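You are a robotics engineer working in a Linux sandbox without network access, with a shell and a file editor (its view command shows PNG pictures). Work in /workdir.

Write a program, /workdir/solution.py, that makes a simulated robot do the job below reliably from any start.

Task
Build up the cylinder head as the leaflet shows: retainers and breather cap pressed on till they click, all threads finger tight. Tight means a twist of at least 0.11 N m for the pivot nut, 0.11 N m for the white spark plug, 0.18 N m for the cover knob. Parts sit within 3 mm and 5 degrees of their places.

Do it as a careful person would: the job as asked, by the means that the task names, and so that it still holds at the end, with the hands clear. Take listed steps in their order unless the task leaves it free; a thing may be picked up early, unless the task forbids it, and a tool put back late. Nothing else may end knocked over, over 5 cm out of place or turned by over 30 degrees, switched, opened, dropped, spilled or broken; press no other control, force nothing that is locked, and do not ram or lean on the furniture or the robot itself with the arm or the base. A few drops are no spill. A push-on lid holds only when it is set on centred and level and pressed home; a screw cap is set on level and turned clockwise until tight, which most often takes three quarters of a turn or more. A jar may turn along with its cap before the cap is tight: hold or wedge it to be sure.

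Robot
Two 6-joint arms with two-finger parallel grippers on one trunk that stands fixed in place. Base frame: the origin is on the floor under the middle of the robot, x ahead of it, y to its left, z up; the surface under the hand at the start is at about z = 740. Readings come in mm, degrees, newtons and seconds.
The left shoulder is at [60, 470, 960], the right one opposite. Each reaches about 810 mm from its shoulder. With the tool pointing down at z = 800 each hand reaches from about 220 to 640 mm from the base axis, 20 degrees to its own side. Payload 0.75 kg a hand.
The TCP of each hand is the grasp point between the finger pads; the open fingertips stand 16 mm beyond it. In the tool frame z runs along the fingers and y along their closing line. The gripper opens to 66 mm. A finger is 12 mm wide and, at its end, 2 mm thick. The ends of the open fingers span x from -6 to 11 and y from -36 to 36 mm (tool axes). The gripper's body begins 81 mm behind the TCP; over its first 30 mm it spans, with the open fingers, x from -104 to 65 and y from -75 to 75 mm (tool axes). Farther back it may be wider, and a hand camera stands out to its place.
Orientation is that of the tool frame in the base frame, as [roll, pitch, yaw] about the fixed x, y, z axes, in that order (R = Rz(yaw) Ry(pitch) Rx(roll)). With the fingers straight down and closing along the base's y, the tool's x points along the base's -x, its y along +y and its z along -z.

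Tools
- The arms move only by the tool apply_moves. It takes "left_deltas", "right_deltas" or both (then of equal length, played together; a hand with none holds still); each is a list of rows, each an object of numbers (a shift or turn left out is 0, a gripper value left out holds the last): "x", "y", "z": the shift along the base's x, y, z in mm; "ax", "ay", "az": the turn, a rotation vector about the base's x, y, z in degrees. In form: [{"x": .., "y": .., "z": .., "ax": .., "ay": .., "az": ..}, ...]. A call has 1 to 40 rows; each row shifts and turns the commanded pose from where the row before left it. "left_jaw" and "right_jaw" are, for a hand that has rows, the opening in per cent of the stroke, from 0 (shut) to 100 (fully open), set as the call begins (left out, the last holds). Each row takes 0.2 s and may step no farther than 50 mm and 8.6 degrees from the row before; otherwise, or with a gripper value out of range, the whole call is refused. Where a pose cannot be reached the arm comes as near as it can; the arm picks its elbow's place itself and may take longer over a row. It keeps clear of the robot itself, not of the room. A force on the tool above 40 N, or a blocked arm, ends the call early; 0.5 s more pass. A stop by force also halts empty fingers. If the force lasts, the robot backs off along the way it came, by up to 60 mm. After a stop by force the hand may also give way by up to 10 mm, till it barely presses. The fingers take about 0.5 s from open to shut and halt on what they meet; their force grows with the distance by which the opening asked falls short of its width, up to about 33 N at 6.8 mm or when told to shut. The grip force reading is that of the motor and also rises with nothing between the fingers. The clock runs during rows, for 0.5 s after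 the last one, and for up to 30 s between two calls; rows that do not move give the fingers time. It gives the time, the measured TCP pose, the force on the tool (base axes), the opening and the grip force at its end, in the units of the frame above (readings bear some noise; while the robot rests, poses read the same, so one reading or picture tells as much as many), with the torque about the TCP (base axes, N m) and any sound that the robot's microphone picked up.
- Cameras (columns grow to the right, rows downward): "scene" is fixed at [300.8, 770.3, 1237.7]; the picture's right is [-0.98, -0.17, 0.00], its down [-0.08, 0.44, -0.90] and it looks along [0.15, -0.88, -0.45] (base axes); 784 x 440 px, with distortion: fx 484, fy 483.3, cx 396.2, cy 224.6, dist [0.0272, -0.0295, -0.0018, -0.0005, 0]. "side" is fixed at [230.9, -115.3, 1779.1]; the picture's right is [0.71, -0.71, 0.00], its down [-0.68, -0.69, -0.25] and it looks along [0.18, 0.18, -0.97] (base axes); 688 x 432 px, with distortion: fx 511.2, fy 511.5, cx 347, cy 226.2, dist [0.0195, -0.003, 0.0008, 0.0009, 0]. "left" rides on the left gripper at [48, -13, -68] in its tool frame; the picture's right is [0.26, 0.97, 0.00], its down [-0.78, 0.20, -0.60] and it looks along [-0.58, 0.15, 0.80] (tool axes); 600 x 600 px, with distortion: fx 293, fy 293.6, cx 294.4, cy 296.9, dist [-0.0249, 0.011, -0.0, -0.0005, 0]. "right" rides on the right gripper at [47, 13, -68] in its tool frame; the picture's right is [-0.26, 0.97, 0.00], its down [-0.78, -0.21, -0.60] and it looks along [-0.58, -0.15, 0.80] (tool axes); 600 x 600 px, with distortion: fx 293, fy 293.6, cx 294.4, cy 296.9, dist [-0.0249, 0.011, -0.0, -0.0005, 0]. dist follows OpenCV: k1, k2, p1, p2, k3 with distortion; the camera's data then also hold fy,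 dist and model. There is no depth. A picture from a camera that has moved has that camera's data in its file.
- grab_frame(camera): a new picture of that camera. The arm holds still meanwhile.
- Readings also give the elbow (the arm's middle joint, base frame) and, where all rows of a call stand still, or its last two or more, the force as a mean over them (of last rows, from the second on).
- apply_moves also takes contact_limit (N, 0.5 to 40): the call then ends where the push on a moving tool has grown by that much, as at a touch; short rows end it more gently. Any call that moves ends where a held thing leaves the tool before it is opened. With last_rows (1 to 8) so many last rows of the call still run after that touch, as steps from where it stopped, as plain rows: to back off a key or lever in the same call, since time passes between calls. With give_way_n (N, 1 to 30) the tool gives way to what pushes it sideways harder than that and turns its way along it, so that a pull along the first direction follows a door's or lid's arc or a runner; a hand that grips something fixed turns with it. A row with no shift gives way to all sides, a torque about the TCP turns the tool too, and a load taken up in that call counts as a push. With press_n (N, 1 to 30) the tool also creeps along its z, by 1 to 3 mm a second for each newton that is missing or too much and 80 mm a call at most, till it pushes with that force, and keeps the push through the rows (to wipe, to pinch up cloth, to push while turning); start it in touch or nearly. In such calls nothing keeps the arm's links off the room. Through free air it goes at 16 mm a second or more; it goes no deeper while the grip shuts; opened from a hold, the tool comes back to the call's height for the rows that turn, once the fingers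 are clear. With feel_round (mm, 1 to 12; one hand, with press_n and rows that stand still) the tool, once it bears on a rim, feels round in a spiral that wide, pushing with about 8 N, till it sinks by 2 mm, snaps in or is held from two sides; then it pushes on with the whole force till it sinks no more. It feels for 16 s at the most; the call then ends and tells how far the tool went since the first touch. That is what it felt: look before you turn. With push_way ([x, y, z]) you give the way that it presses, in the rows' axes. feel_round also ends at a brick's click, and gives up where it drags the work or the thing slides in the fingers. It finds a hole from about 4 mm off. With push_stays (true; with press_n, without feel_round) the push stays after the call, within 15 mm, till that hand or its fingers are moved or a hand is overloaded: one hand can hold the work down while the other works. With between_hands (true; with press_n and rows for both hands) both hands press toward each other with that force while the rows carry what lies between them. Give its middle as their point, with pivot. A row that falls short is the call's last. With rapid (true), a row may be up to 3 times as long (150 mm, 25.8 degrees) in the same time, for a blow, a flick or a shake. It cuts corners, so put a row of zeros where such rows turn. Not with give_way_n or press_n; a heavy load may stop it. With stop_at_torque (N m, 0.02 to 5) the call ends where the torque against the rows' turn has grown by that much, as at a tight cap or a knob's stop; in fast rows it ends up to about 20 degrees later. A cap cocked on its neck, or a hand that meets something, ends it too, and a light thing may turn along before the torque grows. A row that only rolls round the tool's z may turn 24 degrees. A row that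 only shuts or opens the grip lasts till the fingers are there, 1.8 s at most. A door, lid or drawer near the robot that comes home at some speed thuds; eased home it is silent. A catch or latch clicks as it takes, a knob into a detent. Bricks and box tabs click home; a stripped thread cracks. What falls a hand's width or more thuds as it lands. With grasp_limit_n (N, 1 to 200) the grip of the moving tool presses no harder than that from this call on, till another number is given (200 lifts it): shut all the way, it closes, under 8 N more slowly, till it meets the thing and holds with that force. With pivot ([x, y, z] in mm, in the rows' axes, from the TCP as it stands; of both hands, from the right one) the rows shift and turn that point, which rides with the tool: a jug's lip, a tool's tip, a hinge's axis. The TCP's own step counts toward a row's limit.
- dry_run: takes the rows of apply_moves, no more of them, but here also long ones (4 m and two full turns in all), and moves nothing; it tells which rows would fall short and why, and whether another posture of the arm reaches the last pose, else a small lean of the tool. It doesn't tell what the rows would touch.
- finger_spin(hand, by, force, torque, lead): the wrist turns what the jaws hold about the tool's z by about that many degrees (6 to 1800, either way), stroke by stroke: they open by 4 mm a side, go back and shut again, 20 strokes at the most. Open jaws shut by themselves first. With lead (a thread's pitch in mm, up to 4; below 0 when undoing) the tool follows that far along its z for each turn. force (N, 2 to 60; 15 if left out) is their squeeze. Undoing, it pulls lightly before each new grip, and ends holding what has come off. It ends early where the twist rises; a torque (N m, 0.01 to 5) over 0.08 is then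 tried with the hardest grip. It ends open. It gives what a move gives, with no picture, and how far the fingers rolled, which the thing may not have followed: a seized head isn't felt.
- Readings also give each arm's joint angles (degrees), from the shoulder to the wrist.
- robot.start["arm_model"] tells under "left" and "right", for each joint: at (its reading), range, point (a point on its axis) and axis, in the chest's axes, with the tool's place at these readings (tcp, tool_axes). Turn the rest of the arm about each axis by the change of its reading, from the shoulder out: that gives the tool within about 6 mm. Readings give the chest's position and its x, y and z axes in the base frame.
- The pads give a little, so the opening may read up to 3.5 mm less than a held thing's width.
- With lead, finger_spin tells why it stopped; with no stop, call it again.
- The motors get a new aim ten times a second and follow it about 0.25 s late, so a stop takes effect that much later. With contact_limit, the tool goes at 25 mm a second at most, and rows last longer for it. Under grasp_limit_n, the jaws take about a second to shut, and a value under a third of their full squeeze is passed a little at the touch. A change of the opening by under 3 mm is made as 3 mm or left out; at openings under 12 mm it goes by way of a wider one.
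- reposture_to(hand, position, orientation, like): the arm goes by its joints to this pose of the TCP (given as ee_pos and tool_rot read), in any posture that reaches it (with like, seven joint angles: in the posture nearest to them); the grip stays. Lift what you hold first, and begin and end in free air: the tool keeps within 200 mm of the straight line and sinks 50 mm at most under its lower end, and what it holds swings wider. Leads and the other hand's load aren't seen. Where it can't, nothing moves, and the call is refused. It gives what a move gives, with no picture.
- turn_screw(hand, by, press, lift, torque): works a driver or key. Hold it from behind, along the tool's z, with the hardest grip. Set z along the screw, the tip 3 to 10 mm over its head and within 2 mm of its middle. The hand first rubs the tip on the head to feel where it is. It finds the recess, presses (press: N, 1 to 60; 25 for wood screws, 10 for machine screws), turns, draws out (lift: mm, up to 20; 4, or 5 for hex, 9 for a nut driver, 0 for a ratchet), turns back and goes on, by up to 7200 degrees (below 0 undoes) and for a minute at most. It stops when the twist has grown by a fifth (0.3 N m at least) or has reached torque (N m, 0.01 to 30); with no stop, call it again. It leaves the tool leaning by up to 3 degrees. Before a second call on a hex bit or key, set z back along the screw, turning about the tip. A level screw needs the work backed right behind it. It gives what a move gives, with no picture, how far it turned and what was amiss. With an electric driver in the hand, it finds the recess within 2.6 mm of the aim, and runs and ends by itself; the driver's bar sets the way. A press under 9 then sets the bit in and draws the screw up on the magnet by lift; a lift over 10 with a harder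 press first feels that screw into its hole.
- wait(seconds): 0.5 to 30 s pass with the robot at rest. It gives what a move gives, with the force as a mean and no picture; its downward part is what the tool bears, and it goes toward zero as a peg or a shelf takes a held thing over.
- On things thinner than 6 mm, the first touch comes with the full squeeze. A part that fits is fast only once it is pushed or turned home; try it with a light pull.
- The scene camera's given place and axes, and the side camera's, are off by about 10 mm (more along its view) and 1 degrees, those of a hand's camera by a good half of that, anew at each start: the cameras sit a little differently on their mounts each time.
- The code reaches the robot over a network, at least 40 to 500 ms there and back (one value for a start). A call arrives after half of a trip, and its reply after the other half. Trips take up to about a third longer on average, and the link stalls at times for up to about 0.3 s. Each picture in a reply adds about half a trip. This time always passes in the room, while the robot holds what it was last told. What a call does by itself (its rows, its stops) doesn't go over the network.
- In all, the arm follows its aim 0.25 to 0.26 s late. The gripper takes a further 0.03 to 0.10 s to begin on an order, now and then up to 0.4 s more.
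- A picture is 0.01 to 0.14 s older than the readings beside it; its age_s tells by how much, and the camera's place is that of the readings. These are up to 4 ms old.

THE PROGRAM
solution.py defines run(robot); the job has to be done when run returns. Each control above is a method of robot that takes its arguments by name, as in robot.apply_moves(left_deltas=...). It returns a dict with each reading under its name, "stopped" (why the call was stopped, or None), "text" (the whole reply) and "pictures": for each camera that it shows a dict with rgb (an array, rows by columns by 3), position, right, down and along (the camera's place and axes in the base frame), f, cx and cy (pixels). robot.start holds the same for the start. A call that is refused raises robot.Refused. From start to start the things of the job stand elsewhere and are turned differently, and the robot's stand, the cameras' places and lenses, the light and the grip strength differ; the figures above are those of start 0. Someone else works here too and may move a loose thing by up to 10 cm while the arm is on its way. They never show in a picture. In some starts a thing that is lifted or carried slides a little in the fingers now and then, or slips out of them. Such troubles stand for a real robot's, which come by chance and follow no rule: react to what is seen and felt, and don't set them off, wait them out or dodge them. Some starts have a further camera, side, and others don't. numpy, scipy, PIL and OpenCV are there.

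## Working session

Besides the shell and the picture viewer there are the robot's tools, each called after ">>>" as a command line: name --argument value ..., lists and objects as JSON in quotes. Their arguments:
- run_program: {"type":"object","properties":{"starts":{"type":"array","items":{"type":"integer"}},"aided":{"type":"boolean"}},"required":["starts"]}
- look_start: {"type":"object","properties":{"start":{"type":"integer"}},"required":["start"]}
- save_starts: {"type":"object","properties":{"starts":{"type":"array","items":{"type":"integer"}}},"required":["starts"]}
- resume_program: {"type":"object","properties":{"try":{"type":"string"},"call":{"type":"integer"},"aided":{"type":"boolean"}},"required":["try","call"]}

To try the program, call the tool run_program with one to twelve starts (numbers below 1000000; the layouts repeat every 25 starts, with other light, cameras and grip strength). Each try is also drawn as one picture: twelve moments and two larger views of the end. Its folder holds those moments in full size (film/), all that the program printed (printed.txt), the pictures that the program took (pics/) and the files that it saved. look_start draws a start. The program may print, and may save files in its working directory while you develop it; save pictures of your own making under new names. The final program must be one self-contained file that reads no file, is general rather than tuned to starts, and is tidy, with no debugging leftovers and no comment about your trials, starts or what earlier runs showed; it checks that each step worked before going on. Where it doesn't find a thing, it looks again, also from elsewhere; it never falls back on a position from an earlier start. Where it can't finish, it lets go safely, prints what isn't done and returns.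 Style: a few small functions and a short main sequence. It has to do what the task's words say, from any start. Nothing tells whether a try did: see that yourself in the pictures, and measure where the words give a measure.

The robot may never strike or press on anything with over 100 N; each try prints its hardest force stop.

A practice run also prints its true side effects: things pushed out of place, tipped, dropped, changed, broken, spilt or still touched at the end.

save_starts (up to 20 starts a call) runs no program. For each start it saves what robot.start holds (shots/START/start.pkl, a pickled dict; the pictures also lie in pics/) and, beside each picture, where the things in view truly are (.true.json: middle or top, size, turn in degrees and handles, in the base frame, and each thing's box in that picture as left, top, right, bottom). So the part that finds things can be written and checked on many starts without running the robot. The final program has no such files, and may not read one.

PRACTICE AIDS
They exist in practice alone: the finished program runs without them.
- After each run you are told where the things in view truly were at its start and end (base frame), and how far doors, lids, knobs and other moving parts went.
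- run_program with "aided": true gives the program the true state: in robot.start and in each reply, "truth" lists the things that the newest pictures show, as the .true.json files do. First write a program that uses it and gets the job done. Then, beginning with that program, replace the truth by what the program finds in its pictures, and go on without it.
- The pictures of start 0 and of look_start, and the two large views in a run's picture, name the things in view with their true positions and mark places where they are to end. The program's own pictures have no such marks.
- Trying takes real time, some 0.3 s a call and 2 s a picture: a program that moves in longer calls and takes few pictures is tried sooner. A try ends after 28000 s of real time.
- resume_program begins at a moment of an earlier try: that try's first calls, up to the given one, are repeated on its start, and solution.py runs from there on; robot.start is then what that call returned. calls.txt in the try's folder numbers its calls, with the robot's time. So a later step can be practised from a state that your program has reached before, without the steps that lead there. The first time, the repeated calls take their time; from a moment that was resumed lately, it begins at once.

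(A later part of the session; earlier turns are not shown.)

```bash
cd /workdir && cat src/arm.py src/plan.py
```

```text
from find import *

# ---------------------------------------------------------------- moving and looking

SLACK = np.array([0.22, 0.6, 0.42, 0.08, 0.05, 0.17])
STIFFNESS = np.array([43, 265, 227, 10, 37, 10])
JOG = np.array([0, 0, 0, 0, 0, 3])  # a brief roll makes the arm take up the smallest of steps
PAD = np.array([3.5, 0, 10])


class Setback(Exception):
    """A step went otherwise than planned."""


def sag(q):
    return np.array([0, -norm(forward(q)[:2, 3]) / 445, -0.6 * np.sin(np.radians(q[1] + q[2])), 0, 0, 0])


def slab(profile, half_width):
    return np.array([(x, y, z) for x, z in profile for y in (-half_width, half_width)], float)


HOUSING = Shape([slab([(-19, -81), (19, -81), (-19, -106), (19, -106)], 76),
                 slab([(19, -84), (54, -81), (65, -92), (54, -103), (19, -100)], 26),
                 slab([(-32, -100), (32, -100), (-32, -225), (32, -225)], 32),
                 slab([(-32, -122), (-102, -104), (-120, -132), (-32, -160)], 27)], step=9)
BODY = np.vstack([HOUSING.corners, HOUSING.rows[:, :3], HOUSING.skin[HOUSING.skin[:, 5] > -0.5, :3]])
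FINGER_RINGS = np.array([fingers(0, length)[0][4:] for length in (0, 0.15, 0.3, 0.5, 0.75, 1, 1.3, 1.6, 1.9, 2.2)])
FINGER = np.vstack([*FINGER_RINGS, *(FINGER_RINGS + np.roll(FINGER_RINGS, 1, 1)) / 2])


def finger_points(gap):
    """Points all over both fingers, tips first, for one gap or for each of several."""
    one = FINGER + np.multiply.outer(gap, [Y / 2])
    return np.stack([one, one * (1, -1, 1)], -2).reshape(*np.shape(gap), -1, 3)


def away(tool):
    """The steepest way up that passes between the fingers."""
    return unit(Z - tool[2, 1] * tool[:3, 1])


def raised(q, rise):
    """Joints with the wrist that much higher, and drawn in where the reach ends."""
    tool = forward(q)
    wrist = tool[:3, 3] - HAND * tool[:3, 2] + rise * Z
    out = norm(wrist[:2])
    wrist[:2] *= min(out - 0.25 * rise, np.sqrt(max(590 ** 2 - wrist[2] ** 2, 0))) / out
    high = inverse(pose(wrist + HAND * tool[:3, 2], tool[:3, :3]))
    return np.r_[high[:3], q[3], np.clip(q[4] + (q - high)[1:3].sum() * (abs(q[3]) < 45), *LIMITS[4]), q[5]]


def rows_needed(first, last):
    """How many even steps of the joints keep each step of the tool within a row's limits."""
    marks = [forward(q) for q in np.linspace(first, last, 7)]
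    ways = [inv(a) @ b for a, b in zip(marks, marks[1:])]
    return max(np.abs(last - first).sum() / 14, *(6 * max(norm(way[:3, 3]) / 38, norm(turn_vector(way)) / 6.8) for way in ways))


class Arm:
    """One arm and its camera. Poses are in the work frame; `hold` is that of the held part in the tool's."""

    def __init__(self, robot, side):
        self.robot, self.side, start = robot, side, robot.start
        self.shoulder = np.round(np.add(start["chest position"], start["arm_model"][side]["point"][1]))
        self.held, self.parked, self.clicks, self.whim, self.sight = None, False, 0, np.zeros(6), 1
        self.read(start)
        self.aim, self.bias, self.command = self.q, np.zeros(6), None
        self.mount = inv(pose(self.shoulder) @ forward(self.q)) @ Picture(start["pictures"][side]).pose

    def set_out(self, work, scene, mate):
        self.scene, self.mate, self.cal = scene, mate, Calibration(pose(-self.shoulder) @ work, self.mount)
        self.anchor()

    def read(self, reply):
        roll, pitch, yaw = reply[self.side + "_tool_rot"]
        q = inverse(pose(reply[self.side + "_ee_pos"] - self.shoulder, turn(yaw * Z) @ turn(pitch * Y) @ turn(roll * X)))
        told = np.array(reply[self.side + "_joint angles"])[[0, 1, 3, 4, 5, 6]]
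        told = told * ((-1, 1, 1, -1, 1, -1) if self.side == "left" else 1)
        self.q = told if np.abs(q - told).max() > 0.5 else q
        self.gap, self.reply = reply[self.side + "_finger_gap"], reply
        self.listen(reply)

    def listen(self, reply):
        heard = str(reply.get("heard"))
        self.clicks += heard.count("snap") + heard.count("click") - heard.count("pop")

    @property
    def tool(self):
        return self.cal.tool(self.q)

    @property
    def load(self):
        """The pose of the held part."""
        return self.tool @ self.hold

    def bodies(self):
        """The corners of the fingers, the pieces of the hand and the forearm."""
        tool, upper = self.tool, self.cal.base() @ pose(rotation=turn(self.q[0] * Z) @ turn((self.q[1] + BEND) * Y))
        forearm = np.vstack([post(38, -38, 38, sides=6) + end for end in (apply(upper, UPPER * Z), apply(tool, -HAND * Z))])
        return [apply(tool, corners) for corners in (*fingers(self.gap, 2.2, 0.5), *HOUSING.bodies)] + [forearm]

    def joints(self, tools):
        """The readings at which the tool truly has these poses."""
        return inverse(inv(self.cal.base()) @ tools) - self.cal.offset()

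    def call(self, name, **arguments):
        try:
            self.read(getattr(self.robot, name)(**arguments))
        except self.robot.Refused as refusal:
            raise Setback(str(refusal)) from None
        return self.reply["stopped"]

    def anchor(self):
        """Moves are relative to a commanded pose that no reading shows; this sets it to a known one."""
        self.aim, self.command = self.q, forward(self.q + sag(self.q) + self.bias)
        turns = Rotation.from_matrix(self.command[:3, :3]).as_euler("xyz", degrees=True)
        self.call("reposture_to", hand=self.side, position=list(self.command[:3, 3] + self.shoulder),
                  orientation=list(turns), like=self.reply[self.side + "_joint angles"])

    def move(self, path, pace=1.0, pause=0, rest=1, jaw=None, push=np.zeros(6), learn=0.4, **options):
        """Run through joint targets, leading each joint by its friction's slack, and at last by `push`.

        The share `learn` of what the joints then fall short is put down to sag and not to a touch.
        """
        start, here, aims = self.q, self.q, [self.aim]
        for n, q in enumerate(path):
            q = q + push * (n == len(path) - 1)
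            first, last = aims[-1], q + np.sign(q - here) * (np.abs(q - here) > 0.04) * SLACK
            count = int(rows_needed(first, last) / pace) + 1
            aims += [first + (last - first) * (k + 1) / count for k in range(count)]
            here = q
        if len(path) and np.abs(aims[-1] - aims[-2]).max() < 2 and learn:
            aims.insert(-1, aims[-1] + JOG)
        poses = [self.command] + [forward(q + sag(q) + self.bias) for q in aims[1:]]
        steps = [np.r_[(b - a)[:3, 3], turn_vector(b @ inv(a))] for a, b in zip(poses, poses[1:])]
        rows = [{}] * pause + [dict(zip(("x", "y", "z", "ax", "ay", "az"), map(float, row))) for row in steps] + [{}] * rest
        if jaw is not None:
            options[self.side + "_jaw"] = float(np.clip(100 * jaw / STROKE, 0, 100))
        if pace > 1:
            options["rapid"] = True
        for k in range(0, len(rows), 40):
            if stop := self.call("apply_moves", **{self.side + "_deltas": rows[k:k + 40]}, **options):
                self.anchor()
                raise Setback(stop)
        self.aim, self.command = aims[-1], poses[-1]
        stirred = np.where(np.abs(self.q - start) > 0.05, 1, 0.5)
        self.bias = np.clip(self.bias + learn * stirred * np.clip(here - self.q, -1, 1), -1, 1)

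    def grip(self, gap):
        self.move([], rest=3, jaw=gap, learn=0)

    def relax(self):
        """Stop pressing on whatever the hand touches."""
        if (np.abs(self.aim - self.q) - SLACK).max() > 0.3:
            self.move([self.q], learn=0)

    def lean_on(self, force, point):
        """How far each joint must be aimed beyond its place for a point of the tool to push with this force."""
        here = apply(self.tool, point)
        levers = [(apply(self.cal.tool(self.q + np.degrees(1e-3) * e), point) - here) for e in np.eye(6)]
        return np.degrees(np.array(levers) @ force / STIFFNESS)

    def steer(self, goal, point=PAD, leeway=1.0):
        """Joint targets that bring a point of the tool to its place, sparing the large, sticky joints."""
        def miss(q):
            tool = self.cal.tool(q)
            return np.r_[apply(tool, point) - apply(goal, point), turn_vector(tool @ inv(goal))] / (0.2, 0.2, leeway / 2, 0.6, 0.6, 0.6)

        exact, options = self.through([goal], point)[0], []
        rate = np.transpose([(miss(exact + 0.1 * e) - miss(exact)) * 10 for e in np.eye(6)])
        for large in itertools.product((False, True), repeat=3):
            free = np.r_[large, True, True, True]
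            q = np.where(free, exact, self.q)
            q[free] -= np.linalg.solve(rate[:, free].T @ rate[:, free] + np.eye(free.sum()) / 4, rate[:, free].T @ rate @ (q - exact))
            options.append((norm(rate @ (q - exact)) ** 2 + free @ (5, 2, 8, 0, 0, 0), q))
        return min(options, key=lambda option: option[0])[1]

    def through(self, tools, point=PAD):
        """Joint targets for these poses; where a joint ends or would swing round, the tool leans a little about the point."""
        def miss(q):
            now = self.cal.tool(q)
            return np.r_[apply(now - tool, point), turn_vector(now @ inv(tool)), (q - path[-1]) / 25]

        path = [self.q.clip(*LIMITS.T)]
        for tool, q in zip(tools, self.joints(np.array(tools))):
            if not allowed(q) or np.abs(q - path[-1]).max() > 50:
                q = least_squares(miss, path[-1], bounds=LIMITS.T, max_nfev=30).x
                if norm(miss(q)[:6]) > 6:
                    raise Setback("a pose is out of reach")
            path.append(q)
        return np.array(path[1:])

    def line(self, goal):
        """Joint targets along the straight way to a pose."""
        start = self.tool
        shift, spin = (goal - start)[:3, 3], turn_vector(goal @ inv(start))
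        count = int(max(norm(shift) / 20, norm(spin) / 6)) + 1
        return self.through([pose(start[:3, 3] + t * shift, turn(t * spin) @ start[:3, :3]) for t in np.arange(1, count + 1) / count])

    def reach(self, goal, point=PAD, leeway=1.0, **options):
        """Go straight to a pose, with care for where that point of the tool ends."""
        self.move([*self.line(goal)[:-1], self.steer(goal, point, leeway)], **options)

    def rise(self, height):
        """Up from the work, making sure that the hand does get there."""
        goal = lifted(self.tool, height, Z if self.held else away(self.tool))
        for _ in range(3):
            self.move(self.line(goal) if allowed(self.joints(goal)) else [raised(self.q, height)], learn=0.6)
            if (goal - self.tool)[2, 3] < 8:
                return
        raise Setback("the hand does not come free")

    def travel(self, goal, jaw=None):
        """Go to joint angles by the lowest way that keeps clear of the room and of the other arm."""
        points = np.vstack([BODY, finger_points(round(self.gap)), finger_points(round(jaw or self.gap))])
        if self.held:
            points = np.vstack([points, apply(self.hold, np.vstack([self.held.kind.hull, self.held.kind.hull[::4] * Z]))])
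        solids = self.scene.obstacles(self.held) + [faces(body) for body in self.mate.bodies()]

        def room(q):
            return depth_outside(solids, apply(self.cal.tool(q), points)).min()

        for caution in (1, 0.4, 0.1):
            if room(self.q) < 5 / caution:
                self.rise(40)
            need = caution * max(1, min(22, room(self.q) - 3, room(goal) - 3))
            for up, down in sorted(itertools.product((0, 40, 80, 130, 190, 260), repeat=2), key=sum):
                path = [raised(self.q, up)] * (up > 0) + [raised(goal, down)] * (down > 0) + [goal]
                legs = zip([self.q] + path, path)
                if all(room(a + t * (b - a)) > need for a, b in legs for t in np.linspace(1, 0, int(np.abs(b - a).max() / 2) + 2)):
                    return self.move(path, jaw=jaw, rest=2, learn=0.2)
        raise Setback("there is no free way")

    def park(self):
        self.travel(np.array([-10 * np.sign(self.shoulder[1]), -25, 125, 0, 70, 0]))
        self.parked = True

    def wake(self):
        self.cal.loosen(2 * self.parked)
        self.parked = False

    def snap(self):
        reply = self.robot.grab_frame(camera=self.side)
        picture = Picture(reply["pictures"][self.side])
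        self.listen(reply)
        q = inverse(pose(-self.shoulder) @ picture.pose @ inv(self.mount))
        if np.abs(q - self.q).max() < 2:
            self.q = q
        self.cal.travel(self.q)
        return picture

    def orient(self, picture):
        """Correct the calibration from the fixtures in a picture; where they fit poorly, the board may have shifted."""
        def frame_of(state):
            return inv(self.cal.tool(self.q, state) @ self.cal.seat(state))

        loose = copy.copy(self.cal)
        self.cal.loosen(0.1)
        share = self.cal.learn(picture, self.scene.fixtures, frame_of)
        if share < np.clip(self.sight - 0.08, 0.5, 0.65):
            loose.loosen(8)
            if (other := loose.learn(picture, self.scene.fixtures, frame_of)) > max(0.62, share + 0.1):
                self.cal, share = loose, other
        self.sight = picture.share = share

    def frame(self, picture):
        """Note in a picture where the camera and the hands are."""
        if self.held:
            self.held.pose = self.load
        bodies = self.bodies()[:2] + ([] if self.mate.parked else self.mate.bodies())
        picture.pose, picture.hands = self.tool @ self.cal.seat(), [faces(body) for body in bodies]

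    def look(self, part=None, fit_fingers=False):
        """A picture for seeing that part; its pose is fitted to the fixtures in it."""
        picture = self.snap()
        if fit_fingers:
            self.cal.learn(picture, finger_outline(self.gap), lambda state: inv(self.cal.seat(state)), 0.82)
        self.frame(picture)
        picture.blind = moved(picture.hands + self.scene.part_solids(), inv(picture.pose))
        self.orient(picture)
        self.frame(picture)
        self.scene.screen(picture, part)
        note("look", self, picture, part)  # dev
        return picture

    def looks(self, part):
        """That picture, and the other hand's too if it is watching."""
        pictures = [arm.look(part) for arm in (self, self.mate) if not arm.parked]
        return pictures[:1] + [picture for picture in pictures[1:] if picture.share > 0.5]
from arm import *

# ---------------------------------------------------------------- choosing grips

HOVER, STEEPEST = 50, 56
AWKWARD = 50    # cost of a grasp from which it is worth moving the board
ASTRAY = 43     # how far from its place the board may be left
# The tool's pose in the part's frame as the fingers come, and when they have squared the part up.
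Grasp = namedtuple("Grasp", "tool hold width gap fee")
Ends = namedtuple("Ends", "poses fees lift lean final turning", defaults=[False])     # where a part may be let go
Plan = namedtuple("Plan", "cost arm start grasp ends", defaults=(np.inf, None, None, None, None))
< truncated lines 302-353 >
... + (26 / q[:, 4]) ** 4 + (q[:, 5] / 130) ** 4
        costs[k] += 25 * (tools[k, 2, :3] @ arm.mount[:3, 2] > 0.15)    # the camera would see no fixtures
        costs[k] += (tilt[k] / 22) ** 2 + 3 * np.exp(-(overhead / 15) ** 2) + np.abs(q - arm.q).sum(1) / 150 + 6 * np.sin(q @ arm.whim) ** 2
    return costs


def cramp(relief, tools, gaps):
    """How near the hand comes to things on its way down to each of these poses."""
    points, ways = apply_each(tools, finger_points(gaps)), unit(Z - tools[:, 2, 1:2] * tools[:, :3, 1])[:, None]
    body = np.minimum(relief.room(apply_each(tools, BODY)), relief.room(apply_each(tools, HOUSING.corners) + HOVER * ways))
    touch = relief.room(points)
    finger = np.min([relief.room(points + height * ways) for height in (6, 15, 40)], 0)
    cost = 40 / body.clip(1) ** 1.4 + 8 / finger.clip(0.5) + 20 * (0.4 - touch).clip(0)
    return np.where((body >= 3) & (touch >= -1.5) & (finger >= 0) & (points[..., 2] > floor_height(points)).all(1), cost, np.inf)


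def cheapest(arm, relief, tools, gap, fees=0, lift=HOVER, lean=STEEPEST, limit=np.inf):
    """The cost and the number of the best of these poses of the tool, if that is under the limit."""
    costs, best = fees + strain(arm, tools, lift, lean), (limit, None)
    for batch in np.array_split(np.argsort(costs), range(20, len(costs), 200)):
        batch = batch[costs[batch] + 1.5 < best[0]]
        if not len(batch):
            break
        best = min(best, *zip(costs[batch] + cramp(relief, tools[batch], gap), batch), key=lambda found: found[0])
    return best if best[1] is not None else (np.inf, None)


def giving(arm, relief, ends, hold, width, limit=np.inf):
    """The cost and the number of the best end; a part that gets a first turn there has to go on through the next three."""
    tools = ends.poses @ hold
    onward = sum(np.roll(strain(arm, tools, 0), -k) for k in (1, 2, 3)) / 6 if ends.turning else 0
    return cheapest(arm, relief, tools, width + 5, ends.fees + onward, ends.lift, ends.lean, limit)


def takings(arm, relief, part, grasp):
    """The cost, the part's pose and the grasp's number for each way in which the arm can take it, the cheap ones first."""
    starts, count = part.kind.alike(part.pose), len(grasp.fee)
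    tools = (starts[:, None] @ grasp.tool).reshape(-1, 4, 4)
    costs, ready = strain(arm, tools) + np.tile(grasp.fee, len(starts)), []
    order = np.argsort(costs)[:np.isfinite(costs).sum()]
    for n in range(0, len(order), 400):
        batch, bound = order[n:n + 400], costs[order[n + 400]] + 1.5 if n + 400 < len(order) else np.inf
        ready = sorted([*ready, *zip(costs[batch] + cramp(relief, tools[batch], grasp.gap[batch % count]), batch)])
        yield from ((cost, starts[k // count], k % count) for cost, k in ready if cost < bound)
        ready = [(cost, k) for cost, k in ready if bound <= cost < np.inf]


def goal_ends(part):
    """The poses from which a part settles into its place."""
    kind = part.kind
    poses = spun(part.seat(), 24 if kind.turns > 2 else kind.turns)
    if kind is GASKET:      # no finger fits between it and the lip, so its far side is set down and the near one let fall
        poses = poses @ pose(Z - 0.5 * X) @ about(-44 * X, -11 * Y)
    return Ends(poses, np.zeros(1), kind.clear + 15 - kind.loose, kind.lean, True, kind is NUT)


def free_spots(arms, relief, kind):
    """A few bare spots of the board: those that suit both arms, and those that suit each."""
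    spots = np.mgrid[-160:101:10, -335:336:10, 0:1].reshape(3, -1).T * 1.0
    taken = relief.tops[1].reshape(relief.SIZE) > 0.5
    room = cv2.distanceTransform(np.uint8(~taken), cv2.DIST_L2, 5)[tuple(relief.cells(spots).T)] * relief.CELL
    free = (room > kind.breadth / 2 + 20) & (np.abs(spots[:, :2] - BOARD_MIDDLE) < np.divide(BOARD_SIZE, 2) - 15 - kind.size / 6).all(1)
    spots, crowding = spots[free, :2], np.maximum(kind.size / 2 + 35 - room[free], 0)
    reach = [np.abs(norm(spots - arm.cal.base()[:2, 3], axis=1) - 430) + 2 * crowding for arm in arms]
    chosen = []
    for cost, count in zip([np.max(reach, 0), *reach], (4, 6, 8)):
        for spot in spots[np.argsort(cost)]:
            if len(chosen) < count and all(norm(spot - other) > 50 for other in chosen):
                chosen.append(spot)
    return chosen


def aside_ends(arms, scene, part):
    """The poses in which a part may be set aside, each with the cost of bringing it from there to its place."""
    kind, relief, goal = part.kind, scene.relief(part), goal_ends(part)
    rests = [rest for rest in kind.rests if angle(rest[:, 2], Z) < 130 and (rest is kind.rests[0] or angle(part.pose[:3, 2], Z) > 55)]
    stands = [(spot, turn(yaw * Z), rest) for spot in free_spots(arms, relief, kind) for yaw in range(0, 360, 30) for rest in rests]
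    hulls = [apply(resting(kind, spot[None], (yaw @ rest)[None])[0][0], kind.hull) for spot, yaw, rest in stands]
    stands = [stand for stand, hull in zip(stands, hulls) if hull[:, 2].min() < 1 and relief.room(hull + 9 * Z) >= 4.5]
    if not stands:
        raise Setback("there is no free spot on the board")
    spots, yaws, rests = map(np.array, zip(*stands))

    def poses(tilt):
        frames = resting(kind, spots, yaws @ turn(tilt) @ rests)[0]
        return (frames[:, None] @ kind.alike(np.eye(4))).reshape(-1, 4, 4)

    settled, onward, plain = poses(0 * X), 100 + angle(rests[:, :, 2], Z), grasps(kind)
    for arm, (_, hold, width, gap, fee) in itertools.product(arms, list(zip(*plain))[::2]):
        cost = fee + giving(arm, relief, goal, hold, width)[0]
        if cost < np.inf:
            tools = settled @ hold
            low = apply_each(tools, np.vstack([finger_points(gap)[:8], HOUSING.corners - 5 * Z]))[..., 2].min(1) < 0.3
            onward = np.minimum(onward, cost + np.where(low, np.inf, strain(arm, tools)).reshape(len(spots), -1).min(1))
    tilts = np.unique([share * kind.topple * axis for share in (-1, -0.5, 0, 0.5, 1) for axis in (X, 1.5 * Y * (kind is ROCKER))], axis=0)
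    unsteady = np.where((rests == kind.rests[0]).all((1, 2)), 1 / 4, 5)
    fees = [np.repeat(onward + unsteady * norm(tilt), len(settled) // len(spots)) for tilt in tilts]
    return Ends(np.vstack([poses(tilt) for tilt in tilts]), np.concatenate(fees) + 14, 45, STEEPEST, False)


def plain_ends(arm, scene):
    """The poses of the held part with the hand upright over a bare spot, as low as it can go."""
    kind = arm.held.kind
    height = np.vstack([finger_points(arm.gap), apply(arm.hold, kind.hull)])[:, 2].max() + 1.5
    tools = [spun(pose((*spot, height))) @ pose(rotation=DOWN) for spot in free_spots([arm], scene.relief(arm.held), kind)]
    return Ends(np.reshape(tools, (-1, 4, 4)) @ arm.hold, 0, 45, STEEPEST, False)


def transfer(arms, scene, part, ends, grasp, best=Plan()):
    """The best plan for taking the part to one of the ends."""
    before, after = scene.relief(), scene.relief(part)
    for arm in arms:
        tried = set()
        for cost, start, k in takings(arm, before, part, grasp):
            if cost + ends.fees.min() + 1.5 >= best.cost or len(tried) > 150:
                break
            if grasp.hold[k].tobytes() not in tried:
                tried.add(grasp.hold[k].tobytes())
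                cost += giving(arm, after, ends, grasp.hold[k], grasp.width[k], best.cost - cost)[0]
                best = Plan(cost, arm, start, Grasp(*[column[k] for column in grasp]), ends) if cost < best.cost else best
    return best


def choose(arms, scene, part):
    """Straight to its place if that goes well, or else by way of a spot on the board."""
    plan = transfer(arms, scene, part, goal_ends(part), grasps(part.kind))
    if plan.cost > 32:
        plan = transfer(arms, scene, part, goal_ends(part), grasps(part.kind, True), plan)
        with suppress(Setback):
            plan = transfer(arms, scene, part, aside_ends(arms, scene, part), grasps(part.kind, True), plan)
    if plan.arm is None:
        scene.refute(part)
        raise Setback("no hand can take the " + part.kind.name)
    return plan


def approach(arms, relief, tools, gap, fees=0):
    """The better arm for these poses of the tool, and its best one."""
    cost, k, arm = min(((*cheapest(arm, relief, tools, gap, fees, lift=40), arm) for arm in arms), key=lambda found: found[0])
    return (arm, tools[k]) if cost < np.inf else (None, None)


def stations(arm, point, distances, leans, aside):
    """Poses of the tool that have a point in view, that far aside of the picture's middle; and where the camera then is from there."""
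    spots = [apply(arm.mount, distance * unit((0, -aside, 1))) * (1, 0, 1) for distance in distances]
    tools = np.vstack([leaning(spun(pose(point)), lean, spot) for spot in spots for lean in leans])
    return tools, apply_each(tools, arm.mount[None, :3, 3])[:, 0] - point


def screened(solids, point, eyes):
    return np.any([behind(solid, point, eyes) for solid in solids], 0)


def vantage(arms, scene, point, distance, side=None):
    """An arm and a pose from which its camera has a good view of a point, past the fingers, and from that side if one is given."""
    tools, sights = stations(arms[0], point, [distance], (0, 12, 24, 36), 0.36)
    fees = 20 * screened(scene.obstacles(), point + 12 * Z, point + sights) + (0 if side is None else (angle(sights, side) / 12) ** 2)
    return approach(arms, scene.relief(), tools, STROKE, fees)


def outlook(arm, rest):
    """A pose from which the idle arm sees the other's load come down to its rest: from another side, and well clear of it."""
    worker, part = arm.mate, arm.mate.held
    entry = lifted(rest, part.kind.ledge - part.kind.loose)
    point, hand = apply(entry, part.kind.middle), worker.bodies()
    tools, sights = stations(arm, point, (185, 230, 285), (12, 27, 42), 0.2)
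    swept = [faces(np.vstack([body + (rest - worker.load)[:3, 3], body + 35 * Z])) for body in hand]
    clear = depth_outside(swept, apply_each(tools, np.vstack([BODY, finger_points(STROKE)]))).min(1) > 25
    clear &= angle(sights * (1, 1, 0), (arm.cal.base()[:3, 3] - point) * (1, 1, 0)) < 80
    screens = [faces(body + (entry - worker.load)[:3, 3]) for body in hand] + arm.scene.obstacles(part)
    probes = apply(entry, part.kind.hull[::len(part.kind.hull) // 15])
    fees = 30 * np.mean([screened(screens, probe, point + sights) for probe in probes], 0) + norm(sights, axis=1) / 15
    eye, level = (worker.tool @ worker.mount - worker.load)[:3, 3] - part.kind.middle, (1, 1, not part.kind.slender)
    fees += (14 + 12 * part.kind.slender) * (unit(sights * level) @ unit(eye * level)) ** 2 + 10 * unit(sights)[:, 2] ** 2
    _, k = cheapest(arm, arm.scene.relief(part), tools, STROKE, np.where(clear, fees, np.inf), lift=20, lean=70)
    return None if k is None else tools[k]


def stroke(arms, scene, part):
    """An arm, and poses of its tool in the part's frame that turn it clockwise as far as goes well."""
    (_, height, width), relief, options = part.kind.thread, scene.relief(part), [(np.inf, None, None)]
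    for arm, lean in itertools.product(arms, range(0, 37, 6)):
        tools = leaning(spun(pose(height * Z)), lean)
        placed = pose(part.goal[:3, 3], part.pose[:3, :3]) @ tools
        costs, q = strain(arm, placed, 40) + cramp(relief, placed, 1.16 * width + 7) + lean / 6, arm.joints(placed)
        for first, count in itertools.product(range(24), (4, 8, 12, 16)):
            span = (first + np.arange(count + 1)) % 24
            if np.abs(np.diff(q[span], axis=0)).max() < 40:
                options.append((costs[span].mean() + 40 / count, arm, tools[span]))
    cost, arm, tools = min(options, key=lambda option: option[0])
    if arm is None:
        raise Setback("no hand can turn the " + part.kind.name)
    return arm, tools


def hardship(arms, scene, part, shift=np.zeros(3)):
    """The cost of taking a part when its turn comes, were the board shifted by that much."""
    arms, scene, n = [copy.copy(arm) for arm in arms], copy.copy(scene), scene.parts.index(part)
    scene.parts = [copy.copy(other) for other in scene.parts]
    for earlier in scene.parts[:n]:
        earlier.pose = earlier.goal
    scene.follow(pose(shift))
    for arm in arms:
        arm.cal = copy.copy(arm.cal)
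        arm.cal.follow(pose(shift))
    relief, cost = scene.relief(), 4 * AWKWARD
    for askew, arm in itertools.product((False, True), arms):
        if cost > AWKWARD / 2:
            cost = min(cost, next(takings(arm, relief, scene.parts[n], grasps(part.kind, askew)), [cost])[0])
    return cost


def handle(arm, scene, way):
    """The cost and pose of the hand's best hold on the head for drawing it that way, the width there, and the tight part it holds, if any."""
    rockers, nuts = ([part for part in scene.parts if part.kind is kind] for kind in (ROCKER, NUT))
    spots = [(nut.goal[:3, 3] + (0.5 + 6 * rocker.placed) * Z, 8, None) for rocker, nut in zip(rockers, nuts) if not nut.placed]
    tight = [part for part in scene.parts if part.kind.thread and part.done]
    spots = spots or [((part.goal @ part.kind.grips[0].frame)[:3, 3], part.kind.grips[0].width, part) for part in tight[-1:]]
    skews, relief, options = np.arange(-30, 31, 10), scene.relief(), [(np.inf, None, None, None)]
    for spot, width, part in spots:
        tools = np.array([leaning(pose(spot, turn((bearing(way) + side + skew) * Z)), lean)
                          for skew in skews for side in (90, -90) for lean in range(-45, 46, 9)])
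        cost, k = cheapest(arm, relief, tools, width + 14, np.repeat((skews / 10) ** 2, len(tools) // len(skews)), lift=40)
        options += [(cost, tools[k], width, part)] if k is not None else []
    return min(options, key=lambda option: option[0])


def best_draw(arms, scene, parts):
    """An arm and a shift of the board by which these parts get easier to take, or the board nearer its place; None if none helps.

    An arm is strong enough only toward its shoulder and away from it.
    """
    options = [(0, None, np.zeros(3))]
    for arm, swing in itertools.product(arms, (0, 15, -15)):
        way = turn(swing * Z) @ unit((arm.cal.base()[:3, 3] - 18 * X) * (1, 1, 0))
        fee = 5 + abs(swing) / 5 + handle(arm, scene, way)[0] / 3
        for shift in np.outer((28, 40, 60, 85, 110, -25, -45, -65), way):
            board, stray = plate(BOARD_SIZE, 0, 0, BOARD_MIDDLE) + shift, shift - scene.home[:3, 3]
            if stray[0] < 5 and stray[1] > -32 and norm(stray) < 115 and depth_outside([faces(scene.deck)], board).min() > -15:
                options.append((fee, arm, shift))
    best = np.inf, None, None
    for fee, arm, shift in options:
        stray = norm(shift - scene.home[:3, 3])
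        fee += stray / 8 + 50 * (stray > ASTRAY)
        if fee + 8 * len(parts) < best[0] and (cost := fee + sum(hardship(arms, scene, part, shift) for part in parts)) < best[0]:
            best = cost, arm, shift
    return best[1:]
```

```bash
cd /workdir && cat src/parts.py src/kin.py src/world.py
```

```text
from kin import *

# ---------------------------------------------------------------- the parts
# A part's frame has its origin in the middle of its underside.

UPRIGHT, FLIPPED, LYING, ON_EDGE = (turn(degrees * X) for degrees in (0, 180, 90, -90))
Grip = namedtuple("Grip", "frame width fee")


@dataclass(eq=False)
class Kind:
    name: str
    pieces: list            # corners and colour of each convex piece
    rims: list
    rests: list             # the ways it may come to lie
    grips: list
    clear: float            # heights over its place: clear of all on the head,
    ledge: float            # caught, being off centre,
    loose: float = 0        # and resting loosely
    drop: float = 3.3       # how far from that rest it may seem, and yet be in
    lean: float = 54        # of the hand, at the most, when it goes in
    topple: float = 0       # tilt from which it falls back to rest
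    turns: int = 24         # how often in a full turn it looks the same
    twins: tuple = ()       # axes of the half turns after which it looks nearly the same
    reversible: bool = False
    coiled: bool = False    # only its outline tells its pose
    weight: float = 0       # height of its centre of mass over its middle
    click: tuple = None     # height of its top and the fingers' gap, for pressing it on
    thread: tuple = None    # pitch, and height and width of where the fingers turn it

    def __post_init__(self):
        solids, self.tints = [corners for corners, _ in self.pieces], np.array([tint for _, tint in self.pieces])
        low, high = np.vstack(solids).min(0), np.vstack(solids).max(0)
        self.middle, self.size, self.breadth = (low + high) / 2, norm(high - low), min(high - low)
        self.shape = Shape(solids, self.rims, step=1 + (self.size > 120))
        self.shape.rows[:, 12] *= not self.coiled
        self.sketch = Shape(solids, self.rims, step=min(self.size, 2.5 * self.breadth + 15) / 12)
        corners = self.shape.corners[ConvexHull(self.shape.corners).vertices]
        self.hull = np.vstack([self.sketch.skin[:, :3], corners[::1 + (self.turns > 6)]])
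        self.long, self.slender = X if self.turns < 3 else Z, self.turns > 2 and self.size > 60

    def alike(self, frame):
        """The poses that can't be told from this one."""
        ends = [frame, frame @ about(self.middle, 180 * X)][:1 + self.reversible]
        return np.array([end @ pose(rotation=turn(360 * k / self.turns * Z)) for end in ends for k in range(self.turns)])

    def nearest(self, frame, other):
        """Of the poses that can't be told from this one, that which is turned most like the other."""
        frame = min(self.alike(frame), key=lambda like: norm((like - other)[:3, :3]))
        return frame @ pose(rotation=turn(turn_vector(inv(frame) @ other) * Z * (self.turns > 6)))

    def lowest(self, frame):
        return apply(frame, self.hull)[:, 2].min()


def hexagon(across, bottom, top):
    return post(across / 3 ** 0.5, bottom, top, sides=6)


def lathe(*profile):
    return np.vstack([ring(radius, z) for radius, z in profile])


def bore(radius, top):
    return [ring(radius, top), ring(radius, 0)[::-1]]


def grips(middle, width, headings=(0,), roll=0, fee=0):
    """The fingers close along the y of a grip's frame."""
    return [Grip(pose(middle, turn(roll * X) @ turn(heading * Z)), width, fee) for heading in headings]


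SPRING = Kind("valve spring", [(lathe((8.5, 0), (9.5, 1), (9.5, 20), (8.5, 21)), BLUE)], bore(7.5, 21), [UPRIGHT, LYING],
              grips((0, 0, 15), 19) + grips((0, 0, 10.5), 21, roll=90, fee=12), clear=35, ledge=32, drop=7, topple=24, reversible=True, coiled=True)
RETAINER = Kind("spring retainer", [(post(10.2, 0, 6.7), BLACK)], bore(4.1, 6.7), [UPRIGHT, LYING],
                grips((0, 0, 6.3), 20), clear=13, ledge=9.7, loose=1, drop=8, topple=44, reversible=True, click=(7.5, 12.5))
ROD = Kind("push rod", [(lathe((1, 0), (2.6, 0.8), (3.5, 2.5), (3.5, 91.5), (2.6, 93.2), (1, 94)), STEEL)], [], [LYING],
           grips((0, 0, 85), 6.5), clear=61, ledge=57.5, drop=5, lean=72, reversible=True)
ROCKER = Kind("rocker arm", [(prism(np.vstack([ring(5.4, 0, (-21.8, 0)), ring(7.7, 0, (23.5, 0))]), 10), STEEL),
                             (prism(np.vstack([ring(8.5, 0), ring(5, 0, (-12, 0), 4), ring(5, 0, (12, 0), 4)]), 10), STEEL),
                             (lathe((5.5, 10), (4.1, 12.2), (1.5, 13.3)) + 24 * X, STEEL)],
              [ring(4.5, 10), ring(5.2, 0)[::-1], ring(5.6, 10, (24, 0)), ring(5.1, 0, (24, 0))[::-1]], [UPRIGHT, LYING, ON_EDGE],
              grips((2, 0, 6.5), 16.4, (0, 180)) + grips((4, 0, 5), 10, (0, 180), roll=90)
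              + grips((-19, 0, 6), 11.4, (0, 180), fee=8) + grips((21, 0, 6), 15.2, (0, 180), fee=8), clear=23, ledge=19.8, topple=46, turns=1, twins=(X, Y, Z))
NUT = Kind("pivot nut", [(hexagon(13.6, 1.2, 12.6), YELLOW), (post(8.3, 0, 1.2), YELLOW)], bore(4.3, 12.6), [UPRIGHT, FLIPPED, LYING],
           grips((0, 0, 8.5), 13.5) + grips((0, 0, 7), 15.7, (30,), fee=8), clear=13, ledge=9.8, loose=8, topple=22, turns=6,
           twins=(X,), thread=(1.25, 9.6, 13.5))
PLUG = Kind("spark plug", [(post(6.7, 1, 17.5), STEEL), (post(9.2, 17.5, 25.4), STEEL), (hexagon(20.9, 25.4, 35.3), STEEL),
                           (lathe((5.9, 35.3), (5.7, 65), (4.3, 68.5)), WHITE), (post(3.1, 68.5, 76.2), STEEL)], [], [turn(95 * X)],
            grips((0, 0, 44), 11.5, (0, 15, 30, 45)) + grips((0, 0, 60), 11, (0, 15, 30, 45), fee=6) + grips((0, 0, 10), 13.2, (0, 15, 30, 45), fee=6),
            clear=20, ledge=16.6, loose=3.6, lean=100, turns=6, weight=-10, thread=(1.25, 31, 21))
GASKET = Kind("gasket", [(piece, CORK) for piece in band(plate((98, 94), 18, 0), plate((80, 76), 9, 0), 4)], [], [UPRIGHT],
              [grip for x, y, heading in ((44.5, 0, 90), (44.5, 25, 90), (44.5, -25, 90), (40.5, 38.5, -45), (40.5, -38.5, 45), (27, 42.5, 0), (27, -42.5, 0))
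               for grip in grips((x, y, 3.5), 9, (heading, heading + 180), fee=abs(y) / 5)], clear=58, ledge=5, turns=2)
COVER = Kind("rocker cover", [(prism(plate((87, 82.2), 11.7, 3), 53.5), RED), (prism(plate((98, 94), 17.6, 0), 3), RED),
                              (prism(plate((65, 35.5), 8.5, 53.5, (6.5, 0)), 65), RED)],
             [ring(3.2, 65), ring(4.6, 65, (28, 0))], [UPRIGHT], grips((0, 0, 60.5), 35, (0, 180)), clear=54, ledge=2.5, turns=1, twins=(Z,))
KNOB = Kind("cover knob", [(post(13.3, 65, 76), BLACK), (post(6, 59.5, 65), STEEL), (post(2.6, 0, 59.5), STEEL)], [], [turn(82 * X)],
            grips((0, 0, 69.5), 26) + grips((0, 0, 48), 5.2, fee=6), clear=60, ledge=57, loose=6, lean=100, weight=12, thread=(1.0, 70, 26))
CAP = Kind("breather cap", [(lathe((8.8, 9.3), (8.8, 21.3), (6.6, 24)), YELLOW), (lathe((3.3, 0), (4.2, 1.5), (4.2, 9.3)), STEEL)], [],
           [LYING], grips((0, 0, 16), 17.5) + grips((0, 0, 12), 24, roll=90, fee=12), clear=12, ledge=9.3, loose=0.8, drop=7.8, lean=100, weight=4, click=(24, 0))


@dataclass(eq=False)
class Part:
    kind: Kind
    goal: np.ndarray
    pose: np.ndarray = None     # None while it isn't known
    last_seen: np.ndarray = None
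    holder: np.ndarray = None   # its pose in the holder, if it comes in one
    perched: bool = False       # in a holder or on the head, not lying on the ground
    sure: bool = False          # more than one view has told how it lies
    placed: bool = False
    snug: bool = False          # the torque stopped its last turn
    done: bool = False
    fixture: bool = False
    awkward: bool = False       # it lay out of easy reach

    def solids(self):
        return [] if self.pose is None or self.fixture else moved(self.kind.shape.solids, self.pose)

    def bodies(self):
        return [] if self.pose is None or self.fixture else [apply(self.pose, corners) for corners in self.kind.shape.bodies]

    def middle(self):
        return apply(self.pose, self.kind.middle)

    def seat(self):
        return lifted(self.goal, self.kind.loose)

    def click_in(self):
        self.pose, self.perched, self.placed, self.done = self.goal, True, True, True

    def lose(self):
        self.last_seen = self.last_seen if self.pose is None else self.middle()
        self.pose, self.perched, self.sure, self.placed, self.snug = None, False, False, False, False


def parts_list():
    """In the leaflet's order."""
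    pairs = [(SPRING, -4, 96), (RETAINER, -4, 118.5), (ROD, 42, 38), (ROCKER, 18, 128.5), (NUT, 18, 138.6)]
    singles = [(PLUG, -54.2, 81.4), (GASKET, 18, 98), (COVER, 18, 102), (KNOB, 18, 110), (CAP, 46, 157.7)]
    parts = [Part(kind, pose((x, y, z))) for kind, x, z in pairs for y in SIDES]
    for part, y in zip((part for part in parts if part.kind is ROD), (150, 200)):
        part.pose = part.holder = pose((80.3, y, 0))
        part.perched = True
    return parts + [Part(kind, pose((x, 0, z))) for kind, x, z in singles]
from world import *

# ---------------------------------------------------------------- the arms' build

UPPER, FORE, HAND, BEND = 305.86, 300.0, 199.7, 11.236
LIMITS = np.array([(-170, 170), (-100, 66), (16, 170), (-165, 165), (10, 121), (-170, 170)])
DOWN = np.diag([-1.0, 1, -1])
STROKE = 66.0
FINGER_TIP = np.array([(-1.32, -0.1, 14.7), (8.43, 0.04, 15), (8.28, 1.9, 15), (-1.3, 1.9, 14.7)])
FINGER_ROOT = np.array([(-13.83, 3.4, -20), (15.03, 3.85, -20), (15.3, 17.28, -20), (-13.8, 17.3, -20)])


def forward(q):
    """The tool's pose, from the shoulder, at these joint angles."""
    waist = turn(q[0] * Z)
    fore = waist @ turn((q[1] + q[2]) * Y)
    tool = fore @ turn(q[3] * Z) @ turn(q[4] * Y) @ turn(q[5] * Z)
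    return pose(UPPER * waist @ turn((q[1] + BEND) * Y) @ Z + FORE * fore @ Z + HAND * tool @ Z, tool)


def inverse(tool):
    """Joint angles for poses from the shoulder; beyond reach the elbow is dead straight, which is past its limit."""
    x, y, z = np.moveaxis(tool[..., :3, 3] - HAND * tool[..., :3, 2], -1, 0)
    elbow = np.arccos(np.clip((x * x + y * y + z * z - UPPER ** 2 - FORE ** 2) / (2 * UPPER * FORE), -1, 1))
    waist, upper = np.arctan2(y, x), np.arctan2(np.hypot(x, y), z) - np.arctan2(FORE * np.sin(elbow), UPPER + FORE * np.cos(elbow))
    m = Rotation.from_euler("yz", np.stack([upper + elbow, waist], -1)).inv().as_matrix() @ tool[..., :3, :3]
    wrist = np.arctan2(m[..., 1, 2], m[..., 0, 2]), np.arccos(m[..., 2, 2].clip(-1, 1)), np.arctan2(m[..., 2, 1], -m[..., 2, 0])
    return np.degrees(np.stack([waist, upper, elbow, *wrist], -1)) + (0, -BEND, BEND, 0, 0, 0)


def allowed(q, margin=0):
    margin = margin * np.array([1, 0.5, 1, 1, 1, 1])
    return ((LIMITS[:, 0] + margin < q) & (q < LIMITS[:, 1] - margin)).all(-1)


def fingers(gap, length=1.0, margin=0.0):
    """Corners of both fingers; `length` 1 reaches 35 mm back from the tips."""
    corners = np.vstack([FINGER_TIP, FINGER_TIP + length * (FINGER_ROOT - FINGER_TIP)])
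    corners = corners + margin * np.array([(-1, -1, 1), (1, -1, 1), (1, 1, 1), (-1, 1, 1)] * 2)
    return [(corners + gap / 2 * Y) * (1, s, 1) for s in (1, -1)]


def finger_outline(gap):
    pairs = ((0, 4), (0, 1), (2, 6))
    return Shape([], lines=[finger[[a, b]] for finger in fingers(gap, 0.9) for a, b in pairs], step=1.0)


class Calibration:
    """Kalman filter of what one arm's readings leave out.

    State: the work's place and turn (4), the camera's seat (6), steady (6) and passing (6) joint errors.
    """

    PRIOR = np.r_[25, 25, 3, 3, 5, 5, 8, 0.7, 0.7, 0.7, 1.5, 1, 1, 3, 2.5, 4, np.zeros(6)]
    PLAY = np.array([0.1, 0.12, 0.12, 0.25, 0.25, 0.3])

    def __init__(self, work, mount):
        self.work, self.mount, self.q = work, mount, None
        self.state, self.spread = np.zeros(22), np.diag(self.PRIOR ** 2)

    def base(self, state=None):
        """The shoulder's pose in the work frame."""
        s = self.state if state is None else state
        return inv(self.work @ pose(s[:3], turn(s[3] * Z)))

    def offset(self, state=None):
        s = self.state if state is None else state
        return s[10:16] + s[16:]

    def tool(self, q, state=None):
        return self.base(state) @ forward(q + self.offset(state))

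    def seat(self, state=None):
        return self.mount @ nudge((self.state if state is None else state)[4:10])

    def travel(self, q):
        """The passing errors fade as the joints move."""
        way = 1e3 if self.q is None else np.abs(q - self.q) + 0.1 * np.abs(q - self.q).max()
        keep = np.r_[np.ones(16), np.exp(-(way + 0.3) / 12) * np.ones(6)]
        self.q, self.state = q, self.state * keep
        self.spread = keep[:, None] * self.spread * keep + np.diag((1 - keep ** 2) * np.r_[np.zeros(16), self.PLAY] ** 2)

    def follow(self, motion):
        """The board has made this motion."""
        self.work = inv(self.base()) @ motion @ self.base() @ self.work

    def loosen(self, mm):
        """The board may have shifted by about that much."""
        self.spread = self.spread + np.diag(np.r_[mm, mm, 0, mm / 4, np.zeros(18)] ** 2)

    def learn(self, picture, shape, frame_of, least=0):
        """Correct the state from a shape that stands at frame_of(state) before the camera.

        Gives the share of it that was found, or a half where too little of it is in view.
        """
        root = np.linalg.cholesky(self.spread + 1e-9 * np.eye(22))
        views, x, fits = [(picture, shape)], np.zeros(22), []

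        def place(x):
            return [frame_of(self.state + root @ x)]

        found = list(linearise(views, place, x))
        if not found or len(found[0][1]) < 40:
            return 0.5
        doubt = np.median(norm(found[0][4], axis=(1, 2)))
        for attempt in range(4 if doubt > 10 else 1):
            if doubt > 4:
                x = search(views, place, x, np.geomspace(doubt, 3, int(doubt ** 0.4) + 7), attempt)
            fits.append(fit(views, place, x, (7, 4, 2, 2)))
            if fits[-1][2] > max(least, 0.65):
                break
        x, information, share = max(fits, key=lambda result: result[2])
        if share > max(least, np.interp(doubt, (6, 15), (0.45, 0.62))):
            self.state, self.spread = self.state + root @ x, root @ inv(information) @ root.T
        return share
from sight import *

# ---------------------------------------------------------------- the work
# Work frame: the origin is on the board under the middle of the head, x points to the leaflet.

BOARD_SIZE, BOARD_MIDDLE, BOARD_THICK = (309, 721), (-30.1, 0), 10
TABLE_HEIGHT = 740
SIDES = (20, -20)

# size, middle, corner radius, bottom and top
BLOCKS = [(BOARD_SIZE, BOARD_MIDDLE, 0, -BOARD_THICK, 0), ((32.6, 82.6), (80.3, 175.5), 4, 0, 29.5),
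          ((39.7, 90.9), (82.5, -176.3), 4, 0, 21), ((34.4, 34.4), (18.2, -165.6), 4, 0, 11.3),
          ((8, 120), (-52.5, -165), 0, 0, 8), ((8, 120), (-97.5, -165), 0, 0, 8),
          ((159.5, 163.5), (0, 0), 5, 0, 11), ((141.6, 100.4), (0, 0), 18.5, 11, 90), ((98, 94), (18, 0), 18.5, 90, 98)]
RIDGES = [*band(plate((79, 74), 0, 98, (18, 0)), plate((74, 69), 0, 98, (18, 0)), 104), post(11.6, 90, 98, (-54.2, 0))]
TUB = prism(plate((320, 250), 0, -BOARD_THICK, (250, -560)), 85)
TABLE = prism(plate((2000, 3000), 0, -500, (780, 0)), -BOARD_THICK)

BLUE, YELLOW, CORK, RED, BLACK, WHITE, STEEL = range(7)


def fixtures(more_solids=(), more_rims=()):
    """The board with its print, the holders and the bare head."""
    solids = [prism(plate(size, radius, bottom, middle), top) for size, middle, radius, bottom, top in BLOCKS]
    solids += [post(7.4, 98, 118, (18, 0))]
    for y in SIDES:
        solids += [post(5.5, 98, 128, (18, y)), post(3.8, 128, 147, (18, y)), post(2.6, 104, 127, (-4, y))]
    rims = [ring(11.6, 98, (-54.2, 0)), ring(7.9, 98, (-54.2, 0)), plate((77.2, 71.5), 7.4, 104, (18, 0)),
            ring(7.2, 21, (82.5, -150.6)), ring(3.1, 21, (82.5, -205.8)), ring(4.7, 11.3, (18.2, -165.6))]
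    prints = [ring(13.9, 0, (x, y)) for x in (-125, -65) for y in (150, 200)]
    prints += [ring(11.8, 0, (x, 270.1)) for x in (-124.7, -65)]
    prints += [plate((66.8, 25.3), 5, 0, (3.5, y)) for y in (150, 200)]
    prints += [plate((167.2, 172.2), 5, 0), plate((107.2, 104.2), 5, 0, (-15.2, -285.7))]
    return Shape([*solids, *more_solids], [*rims, *more_rims], prints, step=4)


@cache
def floor_map():
    heights = np.full((1600, 1600), -BOARD_THICK, np.float32)
    for size, middle, radius, _, top in BLOCKS:
        cv2.fillConvexPoly(heights, np.int32(np.rint(2 * plate(size, radius, 0, middle)[:, 1::-1] + 800)), top)
    return heights


def floor_height(xy):
    """The height of what a thing would rest on there."""
    cells = np.rint(2 * xy[..., :2] + 800).astype(int).clip(0, 1599)
    return floor_map()[cells[..., 0], cells[..., 1]].astype(float)


class Relief:
    """A height map of convex bodies on the table, also widened by several margins."""

    CELL, SIZE, MARGINS = 1.5, np.array([640, 1000]), np.float32([-1.5, 0, 1.5, 3, 4.5, 7.5, 12, 24])

    def __init__(self, bodies):
        top, sky = np.full(self.SIZE, -BOARD_THICK, np.float32), 1e6 * Z
        for corners in bodies:
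            window = tuple(slice(low, high + 1) for low, high in zip(self.cells(corners.min(0)), self.cells(corners.max(0))))
            xy = (np.mgrid[window].reshape(2, -1).T - self.SIZE / 2) * self.CELL
            height = sky[2] * (1 - entry(faces(corners), sky, np.c_[xy, np.zeros(len(xy))] - sky))
            top[window] = np.maximum(top[window], height.reshape(top[window].shape))
        layers = [cv2.erode(top, None), top]
        for k in range(round(self.MARGINS[-1] / self.CELL)):
            layers.append(cv2.dilate(layers[-1], cv2.getStructuringElement((cv2.MORPH_RECT, cv2.MORPH_CROSS)[k % 2], (3, 3))))
        self.tops = np.array([layers[round(margin / self.CELL) + 1].ravel() for margin in self.MARGINS])

    def cells(self, points):
        return np.rint(points[..., :2] / self.CELL + self.SIZE / 2).astype(int).clip(0, self.SIZE - 1)

    def room(self, points):
        """How far, at the least, each set of points keeps from the bodies; negative where it cuts in."""
        cells = self.cells(points) @ (self.SIZE[1], 1)
        return np.max([np.minimum((points[..., 2] - top[cells]).min(-1), margin) for top, margin in zip(self.tops, self.MARGINS)], 0)


def find_board(pictures):
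    """The rough pose of the work frame in the base frame, from the board's green."""
    grid = np.dstack([*np.mgrid[0:1000:8, -1000:1000:8], np.full((125, 250), TABLE_HEIGHT + BOARD_THICK)])
    green, seen = np.zeros((2, *grid.shape[:2]), np.float32)
    for picture in pictures:
        points = apply(inv(picture.pose), grid)
        r, g, b = sample(cv2.blur(np.float32(picture.rgb), (3, 3)), picture.pixels(points)).transpose(2, 0, 1) + 4
        shown = picture.shows(points.reshape(-1, 3)).reshape(seen.shape)
        green += shown * (g > 1.27 * r) * (g > b) * (b > 0.7 * g)
        seen += shown * (g > 0.4 * np.percentile(picture.rgb, 90))
    vote, fits = green / np.maximum(np.maximum(seen, green), 1), []
    for yaw in np.arange(-30, 30.1, 1.5):
        cells = np.dstack(np.mgrid[-440:441:8, -440:441:8]) @ turn(yaw * Z)[:2, :2]
        inside = (np.abs(cells - BOARD_MIDDLE) < np.divide(BOARD_SIZE, 2)).all(2) & (np.abs(cells) > 80).any(2)
        score = cv2.filter2D(vote, -1, np.float32(inside), borderType=cv2.BORDER_CONSTANT)
        score = cv2.GaussianBlur(score, (0, 0), 2)
        fits.append((score.max(), yaw, grid.reshape(-1, 3)[score.argmax()]))
    score, yaw, place = max(fits, key=lambda found: found[0] * (1 - (found[1] / 100) ** 2))
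    return pose(place, turn(yaw * Z)) if score > 300 else None
```

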